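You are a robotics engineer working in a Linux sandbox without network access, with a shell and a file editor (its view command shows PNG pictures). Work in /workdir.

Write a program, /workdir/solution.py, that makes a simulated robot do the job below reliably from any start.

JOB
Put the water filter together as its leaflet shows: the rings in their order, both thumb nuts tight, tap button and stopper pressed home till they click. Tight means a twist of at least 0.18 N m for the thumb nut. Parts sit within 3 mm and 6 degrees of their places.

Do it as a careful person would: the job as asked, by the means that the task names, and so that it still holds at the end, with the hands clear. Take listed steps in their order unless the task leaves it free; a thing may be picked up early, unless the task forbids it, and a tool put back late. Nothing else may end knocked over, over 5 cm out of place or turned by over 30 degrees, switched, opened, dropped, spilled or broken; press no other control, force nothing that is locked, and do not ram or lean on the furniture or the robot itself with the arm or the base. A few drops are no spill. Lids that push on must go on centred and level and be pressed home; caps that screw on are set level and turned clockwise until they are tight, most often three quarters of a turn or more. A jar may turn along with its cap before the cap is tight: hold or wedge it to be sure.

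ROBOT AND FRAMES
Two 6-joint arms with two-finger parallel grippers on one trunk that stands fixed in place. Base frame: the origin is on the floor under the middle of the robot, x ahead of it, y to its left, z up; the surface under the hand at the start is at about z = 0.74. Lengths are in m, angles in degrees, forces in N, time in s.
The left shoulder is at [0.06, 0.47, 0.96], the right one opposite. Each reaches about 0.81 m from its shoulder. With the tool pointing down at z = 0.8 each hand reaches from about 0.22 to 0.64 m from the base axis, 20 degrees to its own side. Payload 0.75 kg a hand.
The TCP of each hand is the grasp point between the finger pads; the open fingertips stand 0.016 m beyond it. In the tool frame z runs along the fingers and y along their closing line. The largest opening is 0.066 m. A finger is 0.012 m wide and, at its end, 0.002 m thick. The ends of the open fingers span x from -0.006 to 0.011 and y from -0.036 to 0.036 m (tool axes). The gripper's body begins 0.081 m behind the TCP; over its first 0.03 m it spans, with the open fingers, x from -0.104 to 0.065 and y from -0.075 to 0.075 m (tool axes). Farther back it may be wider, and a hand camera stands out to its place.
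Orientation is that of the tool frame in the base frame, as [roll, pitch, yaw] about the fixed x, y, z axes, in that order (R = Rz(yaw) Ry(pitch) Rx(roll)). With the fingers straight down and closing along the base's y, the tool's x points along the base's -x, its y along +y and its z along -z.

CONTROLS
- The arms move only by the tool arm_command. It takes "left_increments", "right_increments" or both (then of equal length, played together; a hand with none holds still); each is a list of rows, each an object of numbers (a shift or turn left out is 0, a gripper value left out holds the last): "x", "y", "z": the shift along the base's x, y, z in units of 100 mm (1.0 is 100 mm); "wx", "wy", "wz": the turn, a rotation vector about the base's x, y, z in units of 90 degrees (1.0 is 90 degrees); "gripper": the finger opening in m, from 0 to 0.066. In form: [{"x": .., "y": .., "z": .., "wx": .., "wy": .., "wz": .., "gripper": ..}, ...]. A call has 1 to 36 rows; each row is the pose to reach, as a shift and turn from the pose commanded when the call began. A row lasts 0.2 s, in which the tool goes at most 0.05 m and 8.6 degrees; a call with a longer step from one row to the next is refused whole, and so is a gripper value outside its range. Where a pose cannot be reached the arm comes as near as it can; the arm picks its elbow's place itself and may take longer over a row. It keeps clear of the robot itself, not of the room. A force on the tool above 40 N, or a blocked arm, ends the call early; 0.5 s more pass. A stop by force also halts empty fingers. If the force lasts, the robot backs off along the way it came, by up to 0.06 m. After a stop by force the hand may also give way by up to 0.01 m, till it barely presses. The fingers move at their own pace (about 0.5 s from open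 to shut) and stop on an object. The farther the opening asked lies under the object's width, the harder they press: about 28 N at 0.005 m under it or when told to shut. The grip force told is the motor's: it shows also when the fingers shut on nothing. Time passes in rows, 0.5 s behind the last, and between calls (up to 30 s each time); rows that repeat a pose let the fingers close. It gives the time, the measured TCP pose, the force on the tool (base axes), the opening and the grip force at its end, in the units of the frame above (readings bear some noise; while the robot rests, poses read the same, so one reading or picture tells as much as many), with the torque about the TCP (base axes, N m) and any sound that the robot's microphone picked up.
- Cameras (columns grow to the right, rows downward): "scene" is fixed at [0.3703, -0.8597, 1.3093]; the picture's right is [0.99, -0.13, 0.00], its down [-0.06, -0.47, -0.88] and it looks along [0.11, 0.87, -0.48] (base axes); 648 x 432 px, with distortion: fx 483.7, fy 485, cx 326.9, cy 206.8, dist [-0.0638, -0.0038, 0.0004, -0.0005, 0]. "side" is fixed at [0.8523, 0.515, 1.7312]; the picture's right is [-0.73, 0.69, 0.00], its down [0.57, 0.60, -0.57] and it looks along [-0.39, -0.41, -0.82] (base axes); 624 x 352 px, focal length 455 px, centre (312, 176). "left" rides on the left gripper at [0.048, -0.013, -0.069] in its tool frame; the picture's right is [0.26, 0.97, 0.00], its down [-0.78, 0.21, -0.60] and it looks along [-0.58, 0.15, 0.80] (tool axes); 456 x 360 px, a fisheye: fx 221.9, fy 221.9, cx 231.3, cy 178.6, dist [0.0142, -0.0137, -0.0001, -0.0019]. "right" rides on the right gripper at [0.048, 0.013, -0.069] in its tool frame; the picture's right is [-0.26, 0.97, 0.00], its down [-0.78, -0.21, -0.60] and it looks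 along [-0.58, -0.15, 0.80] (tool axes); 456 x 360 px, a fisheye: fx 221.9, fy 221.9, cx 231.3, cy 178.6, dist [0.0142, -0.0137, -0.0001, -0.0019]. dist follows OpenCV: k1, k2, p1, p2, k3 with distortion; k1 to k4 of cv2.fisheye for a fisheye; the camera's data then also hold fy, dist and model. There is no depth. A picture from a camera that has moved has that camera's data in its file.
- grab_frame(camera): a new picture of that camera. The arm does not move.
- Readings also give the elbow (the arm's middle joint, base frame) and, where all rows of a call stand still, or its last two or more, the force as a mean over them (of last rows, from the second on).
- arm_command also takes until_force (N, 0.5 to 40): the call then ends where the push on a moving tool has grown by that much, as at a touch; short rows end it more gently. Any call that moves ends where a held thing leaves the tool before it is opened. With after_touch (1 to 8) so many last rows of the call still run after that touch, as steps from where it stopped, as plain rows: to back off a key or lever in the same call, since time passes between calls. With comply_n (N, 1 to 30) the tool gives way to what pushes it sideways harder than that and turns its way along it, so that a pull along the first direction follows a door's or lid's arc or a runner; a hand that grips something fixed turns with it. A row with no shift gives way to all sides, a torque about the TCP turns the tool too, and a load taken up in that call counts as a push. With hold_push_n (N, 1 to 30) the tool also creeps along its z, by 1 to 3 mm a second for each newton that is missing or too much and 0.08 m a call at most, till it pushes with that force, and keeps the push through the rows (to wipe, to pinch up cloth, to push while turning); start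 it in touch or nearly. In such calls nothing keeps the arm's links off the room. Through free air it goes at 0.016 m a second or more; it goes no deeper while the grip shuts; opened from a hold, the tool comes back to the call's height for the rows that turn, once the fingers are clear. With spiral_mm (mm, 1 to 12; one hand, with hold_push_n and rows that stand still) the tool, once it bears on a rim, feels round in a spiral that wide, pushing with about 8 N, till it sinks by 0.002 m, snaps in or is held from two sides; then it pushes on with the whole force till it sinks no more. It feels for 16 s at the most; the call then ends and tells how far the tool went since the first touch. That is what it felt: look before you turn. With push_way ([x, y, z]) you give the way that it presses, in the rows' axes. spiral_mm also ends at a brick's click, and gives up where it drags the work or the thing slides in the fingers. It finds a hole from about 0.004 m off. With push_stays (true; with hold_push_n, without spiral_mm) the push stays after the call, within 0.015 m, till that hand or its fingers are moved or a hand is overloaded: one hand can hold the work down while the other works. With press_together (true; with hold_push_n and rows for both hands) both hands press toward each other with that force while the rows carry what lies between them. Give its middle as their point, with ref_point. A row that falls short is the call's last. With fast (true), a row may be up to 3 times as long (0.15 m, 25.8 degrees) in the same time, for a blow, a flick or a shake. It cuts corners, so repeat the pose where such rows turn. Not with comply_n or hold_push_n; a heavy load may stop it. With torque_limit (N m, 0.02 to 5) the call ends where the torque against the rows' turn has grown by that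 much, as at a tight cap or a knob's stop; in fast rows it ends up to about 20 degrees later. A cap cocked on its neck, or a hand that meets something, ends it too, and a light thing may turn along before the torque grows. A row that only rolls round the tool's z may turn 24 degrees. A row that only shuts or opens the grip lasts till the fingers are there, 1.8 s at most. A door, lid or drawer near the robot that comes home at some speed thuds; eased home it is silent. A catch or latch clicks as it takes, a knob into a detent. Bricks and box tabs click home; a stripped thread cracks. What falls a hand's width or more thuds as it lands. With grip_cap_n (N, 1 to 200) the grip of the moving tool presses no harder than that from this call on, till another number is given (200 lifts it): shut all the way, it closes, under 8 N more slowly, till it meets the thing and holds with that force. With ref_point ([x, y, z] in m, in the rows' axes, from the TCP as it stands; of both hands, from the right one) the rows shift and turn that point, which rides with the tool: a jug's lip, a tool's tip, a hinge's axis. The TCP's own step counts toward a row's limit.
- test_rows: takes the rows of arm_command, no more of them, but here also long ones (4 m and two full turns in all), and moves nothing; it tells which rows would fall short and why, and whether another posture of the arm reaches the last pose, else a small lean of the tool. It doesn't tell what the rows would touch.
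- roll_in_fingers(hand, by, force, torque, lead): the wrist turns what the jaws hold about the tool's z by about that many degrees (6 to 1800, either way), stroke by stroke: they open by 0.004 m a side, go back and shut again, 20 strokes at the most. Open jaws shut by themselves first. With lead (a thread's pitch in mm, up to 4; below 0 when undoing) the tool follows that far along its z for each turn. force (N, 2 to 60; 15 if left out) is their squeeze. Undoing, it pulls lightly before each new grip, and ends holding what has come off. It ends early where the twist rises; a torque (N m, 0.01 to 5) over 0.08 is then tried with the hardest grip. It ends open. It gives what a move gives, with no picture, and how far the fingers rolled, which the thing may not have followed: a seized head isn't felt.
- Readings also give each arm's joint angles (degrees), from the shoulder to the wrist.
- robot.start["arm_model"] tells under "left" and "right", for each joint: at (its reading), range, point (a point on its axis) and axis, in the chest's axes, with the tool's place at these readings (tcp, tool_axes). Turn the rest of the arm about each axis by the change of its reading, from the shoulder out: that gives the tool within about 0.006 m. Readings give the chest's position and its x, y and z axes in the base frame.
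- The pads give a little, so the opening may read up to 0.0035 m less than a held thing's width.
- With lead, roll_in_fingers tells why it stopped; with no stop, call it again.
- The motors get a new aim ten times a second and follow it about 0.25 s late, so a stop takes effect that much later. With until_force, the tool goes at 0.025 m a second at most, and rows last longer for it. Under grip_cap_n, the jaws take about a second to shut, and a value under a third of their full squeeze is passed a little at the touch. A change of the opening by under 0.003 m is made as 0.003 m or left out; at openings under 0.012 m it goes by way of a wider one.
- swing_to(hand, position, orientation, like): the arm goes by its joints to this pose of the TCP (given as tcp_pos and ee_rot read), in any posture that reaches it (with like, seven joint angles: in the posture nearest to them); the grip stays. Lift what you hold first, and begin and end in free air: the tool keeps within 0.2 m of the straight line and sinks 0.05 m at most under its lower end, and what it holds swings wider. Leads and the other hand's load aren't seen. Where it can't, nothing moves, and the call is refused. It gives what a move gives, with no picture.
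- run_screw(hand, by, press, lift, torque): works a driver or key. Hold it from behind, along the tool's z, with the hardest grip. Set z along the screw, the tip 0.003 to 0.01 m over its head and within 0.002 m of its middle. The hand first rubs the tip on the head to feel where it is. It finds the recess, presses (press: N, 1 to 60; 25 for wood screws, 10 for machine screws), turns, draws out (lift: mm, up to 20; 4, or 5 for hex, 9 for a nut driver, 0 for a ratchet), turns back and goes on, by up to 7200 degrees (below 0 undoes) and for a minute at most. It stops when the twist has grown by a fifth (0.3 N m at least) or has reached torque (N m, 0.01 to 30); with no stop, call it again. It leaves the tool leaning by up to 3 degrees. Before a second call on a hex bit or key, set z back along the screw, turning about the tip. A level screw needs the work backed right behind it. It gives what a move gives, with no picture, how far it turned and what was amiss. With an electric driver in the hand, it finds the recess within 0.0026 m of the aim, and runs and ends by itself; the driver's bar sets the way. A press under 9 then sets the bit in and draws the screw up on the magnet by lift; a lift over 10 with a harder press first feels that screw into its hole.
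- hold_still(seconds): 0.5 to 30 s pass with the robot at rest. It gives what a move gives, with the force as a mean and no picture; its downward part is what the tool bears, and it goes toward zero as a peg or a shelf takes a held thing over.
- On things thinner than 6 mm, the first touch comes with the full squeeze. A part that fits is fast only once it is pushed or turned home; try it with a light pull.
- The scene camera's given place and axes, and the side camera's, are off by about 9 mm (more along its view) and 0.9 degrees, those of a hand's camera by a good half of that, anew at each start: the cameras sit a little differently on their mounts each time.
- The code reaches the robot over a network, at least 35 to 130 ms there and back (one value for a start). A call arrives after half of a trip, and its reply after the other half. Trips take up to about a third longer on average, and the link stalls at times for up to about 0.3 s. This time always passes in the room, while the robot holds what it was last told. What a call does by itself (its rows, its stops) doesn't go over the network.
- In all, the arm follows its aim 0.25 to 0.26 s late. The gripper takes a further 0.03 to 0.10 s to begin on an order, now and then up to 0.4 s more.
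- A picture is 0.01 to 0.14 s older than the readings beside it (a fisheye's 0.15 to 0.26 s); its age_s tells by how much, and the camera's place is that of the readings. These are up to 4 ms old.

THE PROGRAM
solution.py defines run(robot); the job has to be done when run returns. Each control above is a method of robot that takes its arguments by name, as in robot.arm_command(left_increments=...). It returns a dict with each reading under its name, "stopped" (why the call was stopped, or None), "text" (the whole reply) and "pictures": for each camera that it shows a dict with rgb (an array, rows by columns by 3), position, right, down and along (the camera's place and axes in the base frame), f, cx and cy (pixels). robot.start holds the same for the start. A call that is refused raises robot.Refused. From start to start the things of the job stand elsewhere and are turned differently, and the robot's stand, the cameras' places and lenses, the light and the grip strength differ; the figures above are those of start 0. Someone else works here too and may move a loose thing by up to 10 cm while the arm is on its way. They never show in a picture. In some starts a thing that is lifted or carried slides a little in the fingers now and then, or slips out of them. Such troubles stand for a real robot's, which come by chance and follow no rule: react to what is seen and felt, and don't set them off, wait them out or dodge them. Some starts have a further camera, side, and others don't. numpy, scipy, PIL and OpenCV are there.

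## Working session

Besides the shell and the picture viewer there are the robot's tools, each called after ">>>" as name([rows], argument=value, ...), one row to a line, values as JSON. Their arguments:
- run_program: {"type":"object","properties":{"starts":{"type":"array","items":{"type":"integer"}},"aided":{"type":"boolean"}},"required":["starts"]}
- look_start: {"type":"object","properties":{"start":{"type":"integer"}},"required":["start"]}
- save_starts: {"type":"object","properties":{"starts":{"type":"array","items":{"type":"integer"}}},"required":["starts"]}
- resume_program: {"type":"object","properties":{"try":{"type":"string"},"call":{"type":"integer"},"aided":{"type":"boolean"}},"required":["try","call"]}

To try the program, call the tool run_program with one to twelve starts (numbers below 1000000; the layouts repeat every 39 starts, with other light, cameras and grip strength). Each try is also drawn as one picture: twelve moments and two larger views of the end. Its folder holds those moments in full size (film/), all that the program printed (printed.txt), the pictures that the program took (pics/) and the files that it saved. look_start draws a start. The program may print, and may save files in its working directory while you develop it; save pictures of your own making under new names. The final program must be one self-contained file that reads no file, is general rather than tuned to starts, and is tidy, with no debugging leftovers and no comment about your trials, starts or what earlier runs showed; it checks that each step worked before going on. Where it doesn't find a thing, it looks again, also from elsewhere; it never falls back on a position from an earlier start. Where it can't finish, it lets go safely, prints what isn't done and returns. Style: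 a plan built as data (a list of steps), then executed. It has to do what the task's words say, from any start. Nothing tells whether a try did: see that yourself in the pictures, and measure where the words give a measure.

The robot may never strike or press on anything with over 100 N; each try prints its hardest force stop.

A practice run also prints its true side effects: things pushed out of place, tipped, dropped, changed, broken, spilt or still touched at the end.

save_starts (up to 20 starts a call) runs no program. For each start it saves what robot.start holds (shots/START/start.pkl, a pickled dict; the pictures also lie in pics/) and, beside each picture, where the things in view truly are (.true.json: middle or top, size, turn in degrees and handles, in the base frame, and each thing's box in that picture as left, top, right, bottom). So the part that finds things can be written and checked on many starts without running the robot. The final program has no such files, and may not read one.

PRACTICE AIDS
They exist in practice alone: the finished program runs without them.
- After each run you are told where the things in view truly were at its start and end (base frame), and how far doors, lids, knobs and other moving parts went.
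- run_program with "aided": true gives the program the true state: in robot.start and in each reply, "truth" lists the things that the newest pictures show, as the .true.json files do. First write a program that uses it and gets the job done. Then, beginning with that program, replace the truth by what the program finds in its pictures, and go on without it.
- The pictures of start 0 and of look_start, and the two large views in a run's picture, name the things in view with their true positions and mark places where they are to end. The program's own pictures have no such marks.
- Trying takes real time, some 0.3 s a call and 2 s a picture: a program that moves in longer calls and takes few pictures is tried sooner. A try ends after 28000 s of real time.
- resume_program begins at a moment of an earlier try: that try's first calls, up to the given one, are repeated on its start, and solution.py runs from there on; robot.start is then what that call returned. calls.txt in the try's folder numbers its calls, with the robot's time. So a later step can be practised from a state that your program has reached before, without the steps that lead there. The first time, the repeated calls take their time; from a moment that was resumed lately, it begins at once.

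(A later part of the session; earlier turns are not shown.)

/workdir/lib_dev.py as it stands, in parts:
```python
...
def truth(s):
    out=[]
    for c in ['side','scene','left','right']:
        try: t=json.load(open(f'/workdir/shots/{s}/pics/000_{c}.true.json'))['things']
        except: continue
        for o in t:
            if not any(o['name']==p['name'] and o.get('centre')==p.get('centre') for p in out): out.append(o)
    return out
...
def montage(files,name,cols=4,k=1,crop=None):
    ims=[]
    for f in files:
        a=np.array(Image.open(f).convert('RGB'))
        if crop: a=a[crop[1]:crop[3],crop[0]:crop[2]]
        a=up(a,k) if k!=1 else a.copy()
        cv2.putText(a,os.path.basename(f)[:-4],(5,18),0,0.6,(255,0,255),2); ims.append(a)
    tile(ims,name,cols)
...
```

```bash
cd /workdir; cat runs/008_start0/out.txt | tr -s ' '
```

```text
pre [4. 0. 0.] [0. 0. 0.] | [ 1.1 -0.1 -11.1] [-0.1 1.6 0.2] [-12.69, 0.2, -3.96]
pre [1. 0. 0.] [0. 0. 0.] | [ 0.9 0. -12.7] [-0.1 1.6 0.1] [8.08, 0.16, 3.32]
x [0.8 0. 0. ] [0. 0. 0.] | [ 0.7 0. -13. ] [-0.1 1.7 0.1] [6.45, 0.21, 2.58]
x [0.6 0. 0. ] [0. 0. 0.] | [ 0.6 0. -13.1] [-0.1 1.7 0.1] [3.03, 0.21, 1.06]
x [0.4 0. 0. ] [0. 0. 0.] | [ 0.6 0. -13.1] [-0.1 1.7 0.1] [0.5, -0.56, -0.88]
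x [0.2 0. 0. ] [0. 0. 0.] | [ 0.5 0. -13.2] [-0.1 1.7 0.1] [3.75, 0.32, 1.35]
x [0. 0. 0.] [0. 0. 0.] | [ 0.6 0.1 -13.3] [-0.1 1.7 0.1] [3.3, -0.16, 1.75]
x [-0.2 0. 0. ] [0. 0. 0.] | [ 0.6 0.1 -13.3] [-0.1 1.7 0.1] [1.16, -0.24, -0.26]
x [-0.4 0. 0. ] [0. 0. 0.] | [ 0.4 0.1 -13.5] [-0.1 1.7 0.1] [8.23, 0.2, 2.4]
x [-0.6 0. 0. ] [0. 0. 0.] | [ 0.2 0.1 -13.6] [-0.1 1.8 0.1] [7.25, 0.19, 1.86]
x [-0.8 0. 0. ] [0. 0. 0.] | [ -0.1 -0.1 -14.5] [-0.1 1.8 0.1] [9.39, 0.19, 2.85]
x [-1. 0. 0.] [0. 0. 0.] | [ -0.3 -0.1 -14.7] [-0.1 1.8 0.1] [8.06, 0.0, 2.4]
x [-1.2 0. 0. ] [0. 0. 0.] | [ -0.5 -0.1 -15.1] [-0.1 1.8 0.1] [6.93, 0.01, 1.87]
x [-1.4 0. 0. ] [0. 0. 0.] | [ -0.7 -0.1 -15.2] [-0.1 1.9 0.1] [8.82, 0.22, 2.28]
x [-1.6 0. 0. ] [0. 0. 0.] | [ -0.9 -0.1 -15.3] [-0.1 1.9 0.1] [7.96, 0.17, 1.55]
x [-1.8 0. 0. ] [0. 0. 0.] | [ -1. -0.1 -15.3] [-0.1 1.9 0.1] [6.92, 0.37, 1.49]
A [0.2 0. 0. ] [0. 0. 0.] | [ -1. 0. -15.] [-0.1 1.9 0.1] [-7.42, 0.19, -3.59]
B [-1.8 0. 0. ] [0. 0. 0.] | [ -1.1 -0.1 -15. ] [-0.1 1.9 0.1] [9.77, 0.13, 2.46]
A [0.2 0. 0. ] [0. 0. 0.] | [ -0.9 -0.1 -14.8] [-0.1 1.8 0.1] [-5.55, 0.27, -1.9]
B [-1.8 0. 0. ] [0. 0. 0.] | [ -1.2 -0.3 -14.4] [-0.1 1.8 0.1] [4.7, -0.34, 1.31]
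A [0.2 0. 0. ] [0. 0. 0.] | [ -1.1 -0.2 -14.3] [-0.1 1.8 0.1] [-1.37, -0.31, -0.73]
B [-1.8 0. 0. ] [0. 0. 0.] | [ -1.2 -0.2 -14.3] [-0.1 1.8 0.1] [7.37, -0.4, 1.27]
wy [-1.8 0. 0. ] [0. 0.06 0. ] | [ -1.4 -0.1 -14.3] [-0.1 1.8 0.1] [6.24, -0.21, 1.02]
wy [-1.8 0. 0. ] [0. 0.12 0. ] | [ -1.6 -0.1 -14.8] [-0.1 1.8 0.1] [10.06, 0.31, 3.0]
wy [-1.8 0. 0. ] [0. 0.18 0. ] | [ -1.7 -0.1 -15.1] [-0.1 1.9 0.1] [8.87, 0.14, 1.83]
wy [-1.8 0. 0. ] [0. 0.24 0. ] | [ -1.9 -0.2 -15. ] [-0.1 1.9 0.1] [1.33, 0.17, -1.64]
wy [-1.8 0. 0. ] [0. 0.3 0. ] | [ -2. -0.1 -14.8] [-0.1 1.9 0.1] [1.57, -0.39, -1.29]
wy [-1.8 0. 0. ] [0. 0.36 0. ] | [ -2. -0.1 -14.7] [-0.1 1.9 0.1] [3.48, -0.3, 0.17]
wy [-1.8 0. 0. ] [0. 0.42 0. ] | [ -2.8 1. -14.7] [0.3 2.1 0. ] [-2.41, 0.6, -2.62]
wy [-1.8 0. 0. ] [0. 0.48 0. ] | [ -3.8 0.6 -15. ] [0.2 2.5 0.1] [-2.63, 0.52, -2.6]
wy [-1.8 0. 0. ] [0. 0.54 0. ] | [ -3.7 0.5 -14.6] [0.2 2.4 0.1] [-2.83, 0.06, -2.56]
wy [-1.8 0. 0. ] [0. 0.6 0. ] | [ -3.5 0.4 -14.5] [0.1 2.4 0. ] [-2.13, 0.01, -2.22]
pre [-1.8 10. 0. ] [0. 0.6 0. ] | [ -3.8 7.7 -14.3] [ 0. 2.4 -0.1] [-3.23, -1.26, -1.75]
y [-1.8 10.5 0. ] [0. 0.6 0. ] | [ -3.8 8.3 -14.2] [ 0. 2.4 -0.1] [-5.86, -1.33, -3.13]
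y [-1.8 11. 0. ] [0. 0.6 0. ] | [ -3.7 8.6 -13.7] [ 0. 2.4 -0.1] [-5.02, -1.38, -2.71]
y [-1.8 11.5 0. ] [0. 0.6 0. ] | [ -3.6 8.8 -13.4] [0. 2.4 0. ] [-4.13, -1.24, -2.42]
y [-1.8 12. 0. ] [0. 0.6 0. ] | [ -3.5 9. -13.2] [0. 2.3 0. ] [-3.54, -0.74, -1.85]
y [-1.8 12.5 0. ] [0. 0.6 0. ] | [ -3.4 9.5 -12.8] [ 0. 2.3 -0.1] [-0.25, -1.39, -1.04]
y [-1.8 13. 0. ] [0. 0.6 0. ] | [ -3.4 9.7 -12.7] [ 0. 2.3 -0.1] [-2.66, -0.97, -1.21]
y [-1.8 13.5 0. ] [0. 0.6 0. ] | [ -3.2 10.4 -12.6] [ 0. 2.3 -0.1] [-4.62, -1.21, -1.55]
y [-1.8 14. 0. ] [0. 0.6 0. ] | [ -3. 10.7 -12.5] [ 0. 2.2 -0.1] [-4.04, -1.11, -1.36]
y [-1.8 14.5 0. ] [0. 0.6 0. ] | [ -2.9 11.3 -12.5] [ 0. 2.2 -0.1] [2.42, -0.95, 1.42]
y [-1.8 15. 0. ] [0. 0.6 0. ] | [ -3. 11.5 -12.7] [ 0. 2.2 -0.1] [2.11, -0.91, 1.46]
y [-1.8 15.5 0. ] [0. 0.6 0. ] | [ -3.3 11.6 -12.8] [0. 2.2 0. ] [1.64, -1.13, 1.14]
y [-1.8 16. 0. ] [0. 0.6 0. ] | [ -3.3 11.9 -12.8] [0. 2.2 0. ] [0.7, -0.78, 0.42]
y [-1.8 16.5 0. ] [0. 0.6 0. ] | [ -3.1 12.5 -12.9] [ 0. 2.2 -0.1] [-0.11, -1.06, -0.05]
y [-1.8 17. 0. ] [0. 0.6 0. ] | [ -3. 12.9 -12.7] [ 0. 2.2 -0.1] [-5.72, -1.54, -2.19]
y [-1.8 17.5 0. ] [0. 0.6 0. ] | [ -3.1 13.3 -12.3] [ 0. 2.2 -0.1] [-6.57, -1.37, -2.45]
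y [-1.8 18. 0. ] [0. 0.6 0. ] | [ -3.1 13.8 -12.2] [ 0. 2.2 -0.1] [-5.71, -1.27, -2.44]
```

```bash
cd /workdir && ls && cat lib_dev.py && cat src/a_geom.py && cat src/c_camera.py
```

```text
cal1.py
cal2.out
cal2.pkl
cal2.py
cal3.py
cal4.py
cal5.py
dev_fit.py
exp
lib_dev.py
pics
runs
shots
solution.py
src
start0
v
import pickle, json, numpy as np, cv2
from PIL import Image
def load(s): return pickle.load(open(f'/workdir/shots/{s}/start.pkl','rb'))
def truth(s):
    out=[]
    for c in ['side','scene','left','right']:
        try: t=json.load(open(f'/workdir/shots/{s}/pics/000_{c}.true.json'))['things']
        except: continue
        for o in t:
            if not any(o['name']==p['name'] and o.get('centre')==p.get('centre') for p in out): out.append(o)
    return out
def up(a,k): return cv2.resize(a,None,fx=k,fy=k,interpolation=cv2.INTER_CUBIC)
def save(a,n): Image.fromarray(a).save('/workdir/v/'+n+'.png')
import glob, os
def montage(files,name,cols=4,k=1,crop=None):
    ims=[]
    for f in files:
        a=np.array(Image.open(f).convert('RGB'))
        if crop: a=a[crop[1]:crop[3],crop[0]:crop[2]]
        a=up(a,k) if k!=1 else a.copy()
        cv2.putText(a,os.path.basename(f)[:-4],(5,18),0,0.6,(255,0,255),2); ims.append(a)
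    tile(ims,name,cols)
def tile(ims,name,cols=4):
    H=max(a.shape[0] for a in ims);W=max(a.shape[1] for a in ims)
    ims=[np.pad(a,((0,H-a.shape[0]),(0,W-a.shape[1]),(0,0))) for a in ims]
    while len(ims)%cols: ims.append(ims[0]*0)
    save(np.vstack([np.hstack(ims[i:i+cols]) for i in range(0,len(ims),cols)]),name)
import math
from dataclasses import dataclass, field

import cv2
import numpy as np
from scipy.spatial.transform import Rotation

# ---------------------------------------------------------------- geometry

UP = np.array([0.0, 0.0, 1.0])
HANDS = ("left", "right")
rad, deg = math.radians, math.degrees
norm = np.linalg.norm


def unit(v):
    return np.asarray(v, float) / max(norm(v), 1e-12)


def turn(vector):
    """Rotation matrix of a rotation vector."""
    return cv2.Rodrigues(np.asarray(vector, float))[0]


def turn_vector(matrix):
    return Rotation.from_matrix(matrix).as_rotvec()


def turn_onto(a, b):
    """The smallest rotation that takes direction a to direction b."""
    axis = np.cross(a, b)
    if norm(axis) < 1e-9:
        axis = np.cross(a, [1.0, 0.0, 0.0] if abs(a[0]) < 0.9 else [0.0, 1.0, 0.0])
    return turn(unit(axis) * angle_between(a, b))


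def angle_between(a, b):
    return math.atan2(norm(np.cross(a, b)), float(np.dot(a, b)))


def skew(v):
    return np.array([[0.0, -v[2], v[1]], [v[2], 0.0, -v[0]], [-v[1], v[0], 0.0]])


def pose(position=(0.0, 0.0, 0.0), rotation=None):
    T = np.eye(4)
    T[:3, 3] = position
    if rotation is not None:
        T[:3, :3] = rotation
    return T


def inverse(T):
    return pose(-T[:3, :3].T @ T[:3, 3], T[:3, :3].T)


def carry(T, points):
    """Points given in frame T, expressed in the outer frame."""
    return np.asarray(points, float) @ T[:3, :3].T + T[:3, 3]


def shifted(T, shift):
    return pose(T[:3, 3] + shift, T[:3, :3])


def nudged(T, step):
    """T moved by a small shift and turn, both given in its own axes."""
    return T @ pose(step[:3], turn(step[3:]))


def difference(A, B):
    """The step, in the axes of A, that takes A to B."""
    D = inverse(A) @ B
    return np.r_[D[:3, 3], turn_vector(D[:3, :3])]


def adjoint(T):
    """Maps a step in the axes of T to the same motion as a step in the outer frame."""
    A = np.zeros((6, 6))
    A[:3, :3] = A[3:, 3:] = T[:3, :3]
    A[:3, 3:] = skew(T[:3, 3]) @ T[:3, :3]
    return A


def turned_about(T, point, vector):
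    R = turn(vector)
    return pose(point + R @ (T[:3, 3] - point), R @ T[:3, :3])


def tilt_of(T):
    return deg(angle_between(T[:3, 2], UP))


# ---------------------------------------------------------------- cameras


class Picture:
    """One picture with its lens; all 3D points are in the camera's own frame."""

    def __init__(self, data):
        self.rgb = np.asarray(data["rgb"], np.uint8)
        self.height, self.width = self.rgb.shape[:2]
        self.focal = np.array([data["f"], data.get("fy", data["f"])], float)
        self.centre = np.array([data["cx"], data["cy"]], float)
        self.fisheye = data.get("model") == "fisheye"
        self.dist = np.asarray(data.get("dist", np.zeros(5)), float)
        axes = np.column_stack([data["right"], data["down"], data["along"]])
        self.read_pose = pose(data["position"], Rotation.from_matrix(axes).as_matrix())
        self.smooth = cv2.GaussianBlur(self.rgb.astype(np.float32), (0, 0), 0.7)
        self.usable = np.full((self.height, self.width), 255, np.uint8)
        if self.fisheye:
            v, u = np.mgrid[:self.height, :self.width]
            self.usable[np.hypot(u - self.centre[0], v - self.centre[1]) > 1.03 * self.focal[0]] = 0
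        self.usable[:3] = self.usable[-3:] = self.usable[:, :3] = self.usable[:, -3:] = 0

    def project(self, P):
        P = np.asarray(P, float)
        k = self.dist
        if self.fisheye:
            r = np.hypot(P[..., 0], P[..., 1]) + 1e-12
            a = np.minimum(np.arctan2(r, P[..., 2]), 1.35)
            s = a * a
            xy = P[..., :2] * (a * (1 + s * (k[0] + s * (k[1] + s * (k[2] + s * k[3])))) / r)[..., None]
        else:
            x, y = np.moveaxis(np.clip(P[..., :2] / np.maximum(P[..., 2:], 1e-6), -1.1, 1.1), -1, 0)
            s = x * x + y * y
            gain = 1 + s * (k[0] + s * (k[1] + s * k[4]))
            xy = np.stack([x * gain + 2 * k[2] * x * y + k[3] * (s + 2 * x * x),
                           y * gain + k[2] * (s + 2 * y * y) + 2 * k[3] * x * y], -1)
        return xy * self.focal + self.centre

    def rays(self, pixels):
        pixels = np.asarray(pixels, float).reshape(-1, 1, 2)
        K = np.array([[self.focal[0], 0, self.centre[0]], [0, self.focal[1], self.centre[1]], [0, 0, 1]])
        undistort = cv2.fisheye.undistortPoints if self.fisheye else cv2.undistortPoints
        xy = undistort(pixels, K, self.dist).reshape(-1, 2)
        rays = np.column_stack([xy, np.ones(len(xy))])
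        return rays / norm(rays, axis=1, keepdims=True)

    def slopes(self, P):
        """Derivative of the pixel by the point, as an array [point, pixel axis, space axis]."""
        steps = 1e-5 * np.eye(3)[:, None]
        return np.moveaxis(self.project(P + steps) - self.project(P), 0, -1) / 1e-5

    def shows(self, pixels):
        u, v = np.moveaxis(np.rint(pixels).astype(int), -1, 0)
        return self.usable[np.clip(v, 0, self.height - 1), np.clip(u, 0, self.width - 1)] > 0

    def sample(self, pixels, image=None):
        image = self.smooth if image is None else image
        return cv2.remap(image, pixels.astype(np.float32), None, cv2.INTER_LINEAR, borderMode=cv2.BORDER_REPLICATE)
```

```bash
cd /workdir && cat exp/base.py exp/kin.py && cat dev_fit.py && cat cal3.py
```

```text
import time, pickle, os, math, numpy as np, cv2
from scipy.spatial.transform import Rotation as Rot
def rv(v): return Rot.from_rotvec(v).as_matrix()
def logr(R): return Rot.from_matrix(R).as_rotvec()
def eul(e): return Rot.from_euler('xyz',e,degrees=True).as_matrix()
def toeul(R): return Rot.from_matrix(R).as_euler('xyz',degrees=True)
def Rz(a): return rv([0,0,a])
def Ry(a): return rv([0,a,0])
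def Rx(a): return rv([a,0,0])
SH={'left':np.array([0.06,0.47,0.96]),'right':np.array([0.06,-0.47,0.96])}
DOWN=np.diag([-1.,1,-1])
rad=math.radians
def tool(az,tilt=0,roll=0):
    "tool pointing down, leaning by tilt towards azimuth az, rolled about own z"
    return Rz(rad(az))@Ry(-rad(tilt))@DOWN@Rz(rad(roll))
def radial(h,p): return math.degrees(math.atan2(p[1]-SH[h][1],p[0]-SH[h][0]))
class Bot:
    def __init__(s,robot):
        s.r=robot; s.log=[]; s.last=robot.start; s.n=0
        s.cmd={h:s.pose(h) for h in SH}
        s.log.append(('start',{},s.strip(robot.start)))
    def strip(s,r):
        r=dict(r)
        return r
    def call(s,name,**k):
        r=getattr(s.r,name)(**k); s.n+=1
        s.log.append((name,k,s.strip(r)))
        if 'left_tcp_pos' in r: s.last=r
        return r
    def pose(s,h): return np.array(s.last[h+'_tcp_pos']),eul(s.last[h+'_ee_rot'])
    def rel(s,h,d=(0,0,0),w=(0,0,0),grip=None,step=0.03,astep=7,hold=0,**k):
        d=np.array(d,float);w=np.array(w,float)
        n=max(1,int(np.ceil(np.linalg.norm(d)/step)),int(np.ceil(math.degrees(np.linalg.norm(w))/astep)))
        assert n+hold<=36,n
        rows=[]
        for i in list(range(1,n+1))+[n]*hold:
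            a=d*i/n*10;b=w*i/n/(np.pi/2)
            row=dict(x=a[0],y=a[1],z=a[2],wx=b[0],wy=b[1],wz=b[2])
            row={k_:float(v) for k_,v in row.items()}
            if grip is not None: row['gripper']=grip
            rows.append(row)
        r=s.call('arm_command',**{h+'_increments':rows},**k)
        p,R=s.cmd[h]; s.cmd[h]=(p+d,rv(w)@R)
        if r['stopped']: s.cmd[h]=s.pose(h); s.say('stopped',r['stopped'])
        return r
    def go(s,h,p,R,**k):
        p0,R0=s.cmd[h]
        return s.rel(h,np.array(p)-p0,logr(R@R0.T),**k)
    def grab(s,c): return s.call('grab_frame',camera=c)
    def say(s,*a): open('out.txt','a').write(' '.join(str(np.round(x,4)) if isinstance(x,(np.ndarray,float)) else str(x) for x in a)+'\n')
    def done(s): pickle.dump(s.log,open('log.pkl','wb'))
UPPER=np.array([0.0596,0,0.3]); FORE=0.3; HANDL=0.1997
SG={'left':np.array([-1,1,1,-1,1,-1]),'right':np.ones(6)}
def th_of(h,q): return np.radians(np.array(q)[[0,1,3,4,5,6]])*SG[h]
def fk(h,t):
    R=Rz(t[0])@Ry(t[1]); p=SH[h]+R@UPPER; R=R@Ry(t[2])@Rz(t[3]); p=p+R[:,2]*FORE; R=R@Ry(t[4])@Rz(t[5]); return p+R[:,2]*HANDL,R
def ik(h,p,R):
    W=p-R[:,2]*HANDL-SH[h]; a=math.atan2(W[1],W[0]); d=np.linalg.norm(W); L=np.linalg.norm(UPPER); o=math.atan2(UPPER[0],UPPER[2])
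    if d>0.595: return None
    e=math.acos((d*d-L*L-FORE**2)/(2*L*FORE)); s=math.atan2(math.hypot(W[0],W[1]),W[2])-math.atan2(FORE*math.sin(e),L+FORE*math.cos(e))
    t=[a,s-o,e+o]; M=(Rz(a)@Ry(t[1]+t[2])).T@R
    return np.array(t+[math.atan2(M[1,2],M[0,2]),math.acos(np.clip(M[2,2],-1,1)),math.atan2(M[2,1],-M[2,0])])
import sys
exec(open('/workdir/src/a_geom.py').read()); exec(open('/workdir/src/c_camera.py').read())
from lib_dev import *
from scipy.optimize import least_squares
np.set_printoptions(precision=2,suppress=True,linewidth=200)
def eul(e): return Rotation.from_euler('xyz',e,degrees=True).as_matrix()
def through(tubes,eye,P,shrink=2e-4,beyond=False):
    "length of segment eye->P inside tubes"
    d=P-eye; L=norm(d,axis=1); d=d/L[:,None]; total=np.zeros(len(P))
    if beyond: L=L+1
    a=d[:,0]**2+d[:,1]**2+1e-12; dz=np.where(abs(d[:,2])<1e-9,1e-9,d[:,2])
    for t in tubes:
        ri,ro,z0,z1=t[:4]; e=eye[:2]-np.array(t[4:6] if len(t)>4 else (0,0))
        ta,tb=(z0+shrink-eye[2])/dz,(z1-shrink-eye[2])/dz
        lo,hi=np.maximum(np.minimum(ta,tb),0),np.minimum(np.maximum(ta,tb),L)
        mid=-(d[:,:2]@e)/a
        for r,sg in ((ro-shrink,1),(ri+shrink if ri else 0,-1)):
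            half=np.sqrt(np.maximum(mid**2-(e@e-r*r)/a,0))
            total+=sg*np.maximum(np.minimum(hi,mid+half)-np.maximum(lo,mid-half),0)
    return total
def edges(tubes,eye,n=48):
    P=[];D=[];I=[]
    a=np.arange(n)*2*np.pi/n; c,s=np.cos(a),np.sin(a)
    for i,t in enumerate(tubes):
        ri,ro,z0,z1=t[:4]; o=np.array([*(t[4:6] if len(t)>4 else (0,0)),0.])
        for j,(r,z) in enumerate([(ro,z0),(ro,z1),(ri,z0),(ri,z1)]):
            if r: P.append(o+np.c_[r*c,r*s,0*c+z]);D.append(np.c_[-s,c,0*c]);I.append(np.full(n,i*10+j))
        e=eye[:2]-o[:2]; 
        if norm(e)>ro:
            for sg in (-1,1):
                b=math.atan2(e[1],e[0])+sg*math.acos(ro/norm(e)); z=np.linspace(z0,z1,10)[1:-1]
                P.append(o+np.c_[0*z+ro*math.cos(b),0*z+ro*math.sin(b),z]);D.append(np.tile(UP,(8,1)));I.append(np.full(8,i*10+5))
    return np.vstack(P),np.vstack(D),np.concatenate(I)
def search(pic,uv,nrm,w):
    s=np.arange(-w-1,w+1.01,0.5)
    pts=uv[:,None]+nrm[:,None]*s[None,:,None]
    tan=nrm[:,::-1]*[1,-1]
    c=sum(pic.sample(pts+k*tan[:,None]) for k in(-1,0,1))/3
    g=c[:,2:]-c[:,:-2]; s=s[1:-1]
    m=g.mean(2); mag=np.sqrt(0.5*m*m+((g-m[...,None])**2).sum(2)*1.5)
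    pk=(mag[:,1:-1]>=mag[:,:-2])&(mag[:,1:-1]>mag[:,2:])
    sc=np.where(pk,np.sqrt(mag[:,1:-1])*np.exp(-0.5*(s[1:-1]/w)**2),0)
    i=sc.argmax(1)+1; k=np.arange(len(uv))
    l,m,r=mag[k,i-1],mag[k,i],mag[k,i+1]
    off=s[i]+0.5*np.clip(0.5*(l-r)/(l-2*m+r-1e-9),-1,1)
    return off,np.where(sc.max(1)>0,m,0)
def views(run):
    log=pickle.load(open(run+'/log.pkl','rb')); out=[]; last=log[0][2]
    for i,(name,k,r) in enumerate(log):
        if 'left_tcp_pos' in r: last=r
        if name=='grab_frame' and k['camera'] in HANDS:
            h=k['camera']; pic=Picture(r['pictures'][h]); pic.i=i; pic.h=h; pic.tool=pose(last[h+'_tcp_pos'],eul(last[h+'_ee_rot'])); pic.q=np.array(last[h+'_joint angles']); pic.opening=last[h+'_opening']; pic.force=last[h+'_force']; pic.moment=last[h+'_moment']; pic.truth=r.get('truth')
            out.append(pic)
    return out,log
def draw(pic,uvs,k=2,col=(0,255,0)):
    a=up(pic.rgb,k)
    for u in uvs:
        cv2.circle(a,tuple(np.rint(((u+.5)*k-.5)*16).astype(int)),12,col,-1,cv2.LINE_AA,4)
    return a
from dev_fit import *
exec(open('exp/base.py').read()); exec(open('exp/kin.py').read())
res=pickle.load(open('cal2.pkl','rb'))
def frames(h,t):
    F=[];T=pose(SH[h],Rz(t[0]));F.append((T[:3,3],T[:3,2]))
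    T=T@pose((0,0,0),Ry(t[1]));F.append((T[:3,3],T[:3,1]))
    T=T@pose(UPPER,Ry(t[2]));F.append((T[:3,3],T[:3,1]))
    T=T@pose((0,0,0),Rz(t[3]));F.append((T[:3,3],T[:3,2]))
    T=T@pose((0,0,FORE),Ry(t[4]));F.append((T[:3,3],T[:3,1]))
    T=T@pose((0,0,0),Rz(t[5]));F.append((T[:3,3],T[:3,2]))
    return F,T@pose((0,0,HANDL))
def grav(h,t):
    F,T=frames(h,t)
    ms=[(0.8,(F[1][0]+F[2][0])/2,2),(0.8,(F[2][0]+F[4][0])/2,4),(0.8,carry(T,[-0.012,0,-0.11]),6)]
    return np.array([sum(np.cross(c-p,[0,0,-9.81*m])@a for m,c,k in ms if j<k) for j,(p,a) in enumerate(F)])
def jac(h,t):
    F,T=frames(h,t); return np.array([np.r_[np.cross(a,T[:3,3]-p),a] for p,a in F]).T
def feats(r,mode):
    h=r['h']; t=th_of(h,r['q']); J=jac(h,t); g=grav(h,t); T=r['tool']; R=T[:3,:3]
    B=np.kron(np.eye(2),R.T)@J; A=adjoint(inverse(r['read'])@T); B=A@B
    tau=J.T@np.r_[r['force'],r['moment']]
    cols=[np.eye(6)]; pr=[0.004]*3+[0.008]*3
    if 'o' in mode: cols.append(B); pr+=[0.03]*6
    if 'g' in mode: cols.append(B*g); pr+=[0.003,0.003,0.003,0.02,0.02,0.02]
    if 's' in mode: cols.append(B*np.tanh(g/0.03)); pr+=[0.01]*6
    if 'f' in mode: cols.append(B*tau); pr+=[0.003,0.003,0.003,0.02,0.02,0.02]
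    if 'h' in mode: cols.append(np.c_[B*np.sin(t),B*np.cos(t)]); pr+=[0.01]*12
    if 'b' in mode: cols.append(adjoint(inverse(r['read']))@adjoint(pose(SH[h]))); pr+=[0.003]*3+[0.01]*3
    if 't' in mode: cols.append(A); pr+=[0.003]*3+[0.02]*3
    return np.hstack(cols),np.array(pr)
if __name__=='__main__':
 for mode in sys.argv[1:]:
  print('mode',mode)
  for run in sorted(set(r['run'] for r in res)):
    for h in HANDS:
        rs=[r for r in res if r['run']==run and r['h']==h and r['n'][0]>230 and r['n'][1]<0.56]
        F=[feats(r,mode) for r in rs]; pr=F[0][1]; F=[f[0] for f in F]; y=[difference(r['read'],r['C']) for r in rs]
        Wm=[np.linalg.inv(3*np.linalg.inv(r['H'])+np.diag([0.0005**2]*3+[0.002**2]*3)) for r in rs]; w=np.ones(len(rs))
        for it in range(8):
            x=np.linalg.solve(sum(k*f.T@W@f for k,f,W in zip(w,F,Wm))+np.diag(pr**-2),sum(k*f.T@W@v for k,f,W,v in zip(w,F,Wm,y)))
            e=[v-f@x for f,v in zip(F,y)]; c=np.array([v@W@v for v,W in zip(e,Wm)]); w=1/(1+c/15)
        e=np.array([adjoint(inverse(r['tool'])@r['read'])@v for v,r in zip(e,rs)])
        print(run[-7:],h[0],len(rs),'chi',np.median(c).round(1),'mad',1.48*np.median(abs(e),0)*[1e3,1e3,1e3,57,57,57],'|',x[:3]*1e3,np.degrees(x[3:]))
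```

View /workdir/start0/pics/000_scene.png

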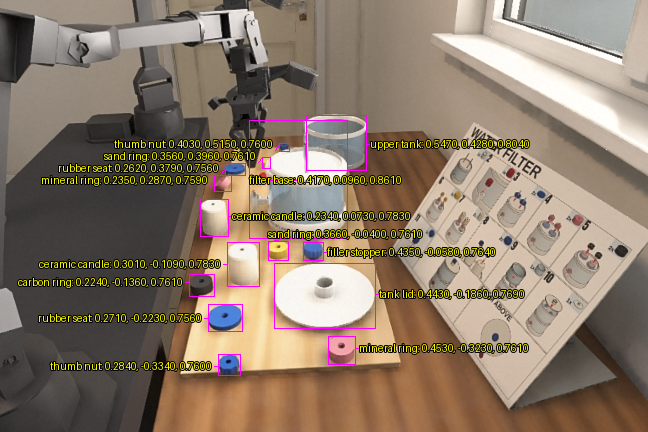

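```bash
cd /workdir && ls v runs runs/004_start0 runs/004_start0/pics && python -c "
from lib_dev import *
for s in (20,27,0):
    print(s)
    for o in truth(s): print('  ',o['name'],o.get('centre'),o.get('size'),o.get('yaw'),o.get('tilt'))
"
```

```text
runs:
003_start0
004_start0
005_start0
005_start24
005_start27
006_start0
007_start0
008_start0

runs/004_start0:
calls.txt
film
film.png
log.pkl
out.txt
pics
printed.txt
solution.py

runs/004_start0/pics:
000_left.json
000_left.png
000_right.json
000_right.png
000_scene.json
000_scene.png
000_side.json
000_side.png
005_left.json
005_left.png
008_left.json
008_left.png
012_left.json
012_left.png
015_left.json
015_left.png
019_left.json
019_left.png
022_left.json
022_left.png
026_left.json
026_left.png
029_left.json
029_left.png
033_left.json
033_left.png
036_left.json
036_left.png
040_left.json
040_left.png
043_left.json
043_left.png
047_left.json
047_left.png
050_left.json
050_left.png
054_left.json
054_left.png
057_left.json
057_left.png
061_left.json
061_left.png
064_left.json
064_left.png
068_right.json
068_right.png
071_right.json
071_right.png
075_right.json
075_right.png
078_right.json
078_right.png
082_right.json
082_right.png
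085_right.json
085_right.png
089_right.json
089_right.png
092_right.json
092_right.png
093_scene.json
093_scene.png
094_side.json
094_side.png

v:
a.png
b.png
c.png
left0.png
left18.png
left27.png
left36.png
left9.png
right0.png
right18.png
right27.png
right36.png
right9.png
scene0.png
scene18.png
scene27.png
scene36.png
scene9.png
side0.png
side18.png
side27.png
side36.png
side9.png
20
   filter base [0.523, -0.039, 0.861] [0.176, 0.215, 0.219] -89.0 0
   rubber seat [0.352, -0.035, 0.756] [0.056, 0.056, 0.009] -178.0 0
   mineral ring [0.306, 0.118, 0.761] [0.04, 0.04, 0.018] -40.0 0
   upper tank [0.609, 0.244, 0.804] [0.172, 0.172, 0.105] 157.0 0
   carbon ring [0.406, 0.272, 0.761] [0.04, 0.04, 0.018] 62.0 0
   ceramic candle [0.448, 0.145, 0.783] [0.054, 0.054, 0.062] 176.0 0
   rubber seat [0.321, -0.41, 0.756] [0.056, 0.056, 0.009] 83.0 0
   mineral ring [0.37, -0.312, 0.761] [0.04, 0.04, 0.018] 17.0 0
   carbon ring [0.314, -0.111, 0.761] [0.04, 0.04, 0.018] 15.0 0
   sand ring [0.338, 0.21, 0.761] [0.04, 0.04, 0.018] -114.0 0
   sand ring [0.322, -0.18, 0.761] [0.04, 0.04, 0.018] -131.0 0
   ceramic candle [0.498, -0.487, 0.783] [0.054, 0.054, 0.062] -172.0 0
   tank lid [0.534, -0.33, 0.769] [0.176, 0.176, 0.034] -89.0 0
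   thumb nut [0.376, 0.384, 0.76] [0.03, 0.03, 0.016] 60.0 0
   thumb nut [0.374, -0.472, 0.76] [0.03, 0.03, 0.016] 177.0 0
   filler stopper [0.482, -0.176, 0.764] [0.04, 0.04, 0.025] -137.0 0
27
   filter base [0.396, 0.064, 0.861] [0.176, 0.215, 0.219] -91.0 0
   rubber seat [0.425, 0.205, 0.756] [0.056, 0.056, 0.009] -92.0 0
   mineral ring [0.236, 0.485, 0.761] [0.04, 0.04, 0.018] 114.0 0
   upper tank [0.521, 0.369, 0.804] [0.172, 0.172, 0.105] -107.0 0
   carbon ring [0.304, 0.506, 0.761] [0.04, 0.04, 0.018] 30.0 0
   ceramic candle [0.338, 0.211, 0.783] [0.054, 0.054, 0.062] -91.0 0
   rubber seat [0.249, -0.348, 0.756] [0.056, 0.056, 0.009] 72.0 0
   mineral ring [0.211, -0.188, 0.761] [0.04, 0.04, 0.018] 130.0 0
   carbon ring [0.25, 0.125, 0.761] [0.04, 0.04, 0.018] 69.0 0
   sand ring [0.289, 0.402, 0.761] [0.04, 0.04, 0.018] 31.0 0
   sand ring [0.21, -0.068, 0.761] [0.04, 0.04, 0.018] -112.0 0
   ceramic candle [0.322, -0.09, 0.783] [0.054, 0.054, 0.062] -33.0 0
   tank lid [0.482, -0.246, 0.769] [0.176, 0.176, 0.034] -111.0 0
   thumb nut [0.384, 0.484, 0.76] [0.03, 0.03, 0.016] -177.0 0
   thumb nut [0.27, -0.275, 0.76] [0.03, 0.03, 0.016] 33.0 0
   filler stopper [0.292, -0.185, 0.764] [0.04, 0.04, 0.025] 171.0 0
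0
   filter base [0.417, 0.096, 0.861] [0.176, 0.215, 0.219] -93.0 0
   rubber seat [0.262, 0.379, 0.756] [0.056, 0.056, 0.009] 15.0 0
   mineral ring [0.235, 0.287, 0.759] [0.04, 0.04, 0.018] 17.0 37
   upper tank [0.547, 0.428, 0.804] [0.172, 0.172, 0.105] -121.0 0
   carbon ring [0.443, 0.241, 0.761] [0.04, 0.04, 0.018] -71.0 0
   ceramic candle [0.234, 0.073, 0.783] [0.054, 0.054, 0.062] 157.0 0
   rubber seat [0.271, -0.223, 0.756] [0.056, 0.056, 0.009] -120.0 0
   mineral ring [0.453, -0.323, 0.761] [0.04, 0.04, 0.018] -106.0 0
   carbon ring [0.224, -0.136, 0.761] [0.04, 0.04, 0.018] 73.0 0
   sand ring [0.356, 0.396, 0.761] [0.04, 0.04, 0.018] 104.0 0
   sand ring [0.366, -0.04, 0.761] [0.04, 0.04, 0.018] -144.0 0
   ceramic candle [0.301, -0.109, 0.783] [0.054, 0.054, 0.062] -176.0 0
   tank lid [0.443, -0.186, 0.769] [0.176, 0.176, 0.034] -93.0 0
   thumb nut [0.403, 0.515, 0.76] [0.03, 0.03, 0.016] -81.0 0
   thumb nut [0.284, -0.334, 0.76] [0.03, 0.03, 0.016] -125.0 0
   filler stopper [0.435, -0.058, 0.764] [0.04, 0.04, 0.025] -111.0 0
```

```bash
cd /workdir && python -c "
from lib_dev import *
import glob
f=sorted(glob.glob('runs/004_start0/pics/*_left.png'))[1:]+sorted(glob.glob('runs/004_start0/pics/*_right.png'))[1:]
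montage(f[:12],'a',4); montage(f[12:],'b',4)
"; cat exp/e2.py; cat exp/e5.py
```

```text
def run(robot):
    b=Bot(robot); rng=np.random.default_rng(int(robot.start['left_tcp_pos'][0]*1e4))
    base=[o for o in robot.start['truth'] if o['name']=='filter base'][0]['centre']
    try:
        for h in SH:
            s=1 if h=='left' else -1
            p=b.cmd[h][0]; b.go(h,[p[0],p[1],1.08],b.cmd[h][1]); b.go(h,[0.27,0.45*s,1.08],tool(0))
        for h in SH:
            s=1 if h=='left' else -1
            n=0
            while n<30:
                p=np.array([rng.uniform(0.25,0.6),s*rng.uniform(-0.08,0.45),rng.uniform(0.92,1.1)])
                if n>=22: p=np.array([base[0]+rng.uniform(-0.13,0.03),base[1]+s*rng.uniform(-0.05,0.13),rng.uniform(1.0,1.06)])
                if np.hypot(*(p[:2]-base[:2]))<0.25 and p[2]<1.03: p[2]=1.03
                R=tool(radial(h,p)+rng.uniform(-40,40),rng.uniform(-15,40),rng.uniform(-70,70)*(n<22))
                t=ik(h,p,R)
                if t is None or not(25<math.degrees(t[4])<120) or abs(t[3])>1.2 or abs(t[5])>2 or t[1]>1.15: continue
                c=p+R@[0.048,0,-0.069]; d=R@[-0.35,0,0.93]; g=c+d*(0.752-c[2])/d[2]
                if d[2]>-0.6 or not(0.27<g[0]<0.62 and abs(g[1])<0.42): continue
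                n+=1
                b.go(h,p,R,hold=2,grip=[0.066,0.066,0.05,0.066,0.066,0.035,0.066,0.02][n%8]); b.call('hold_still',seconds=0.5); b.grab(h)
            b.go(h,[0.27,0.45*s,1.08],tool(0))
        b.grab('scene')
    finally: b.done()
def run(robot):
    b=Bot(robot); h='left'
    try:
        b.go('right',[0.3,-0.35,1.05],tool(25))
        P=np.array([0.6,0.47,1.04]); R0=tool(0,30)
        r=b.call('swing_to',hand=h,position=P.tolist(),orientation=toeul(R0).tolist()); b.cmd[h]=(P,R0)
        t0=ik(h,P,R0)
        def rep(tag):
            r=b.call('hold_still',seconds=1.0); p,R=b.pose(h)
            b.say(tag,((b.cmd[h][0]-P)*1e3).round(2),np.degrees(logr(b.cmd[h][1]@R0.T)).round(2),'|',((p-P)*1e3).round(1),np.degrees(logr(R@R0.T)).round(1),r[h+'_mean force'])
        b.rel(h,[0.004,0,0]); rep('pre'); b.rel(h,[-0.003,0,0]); rep('pre')
        for i in range(14): b.rel(h,[-0.0002,0,0]); rep('x')
        for i in range(3):
            b.rel(h,[0.002,0,0]); rep('A'); b.rel(h,[-0.002,0,0]); rep('B')
        for i in range(10): b.rel(h,w=[0,rad(0.06),0]); rep('wy')
        b.rel(h,[0,0.01,0]); rep('pre')
        for i in range(16): b.rel(h,[0,0.0005,0]); rep('y')
    finally: b.done()
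```

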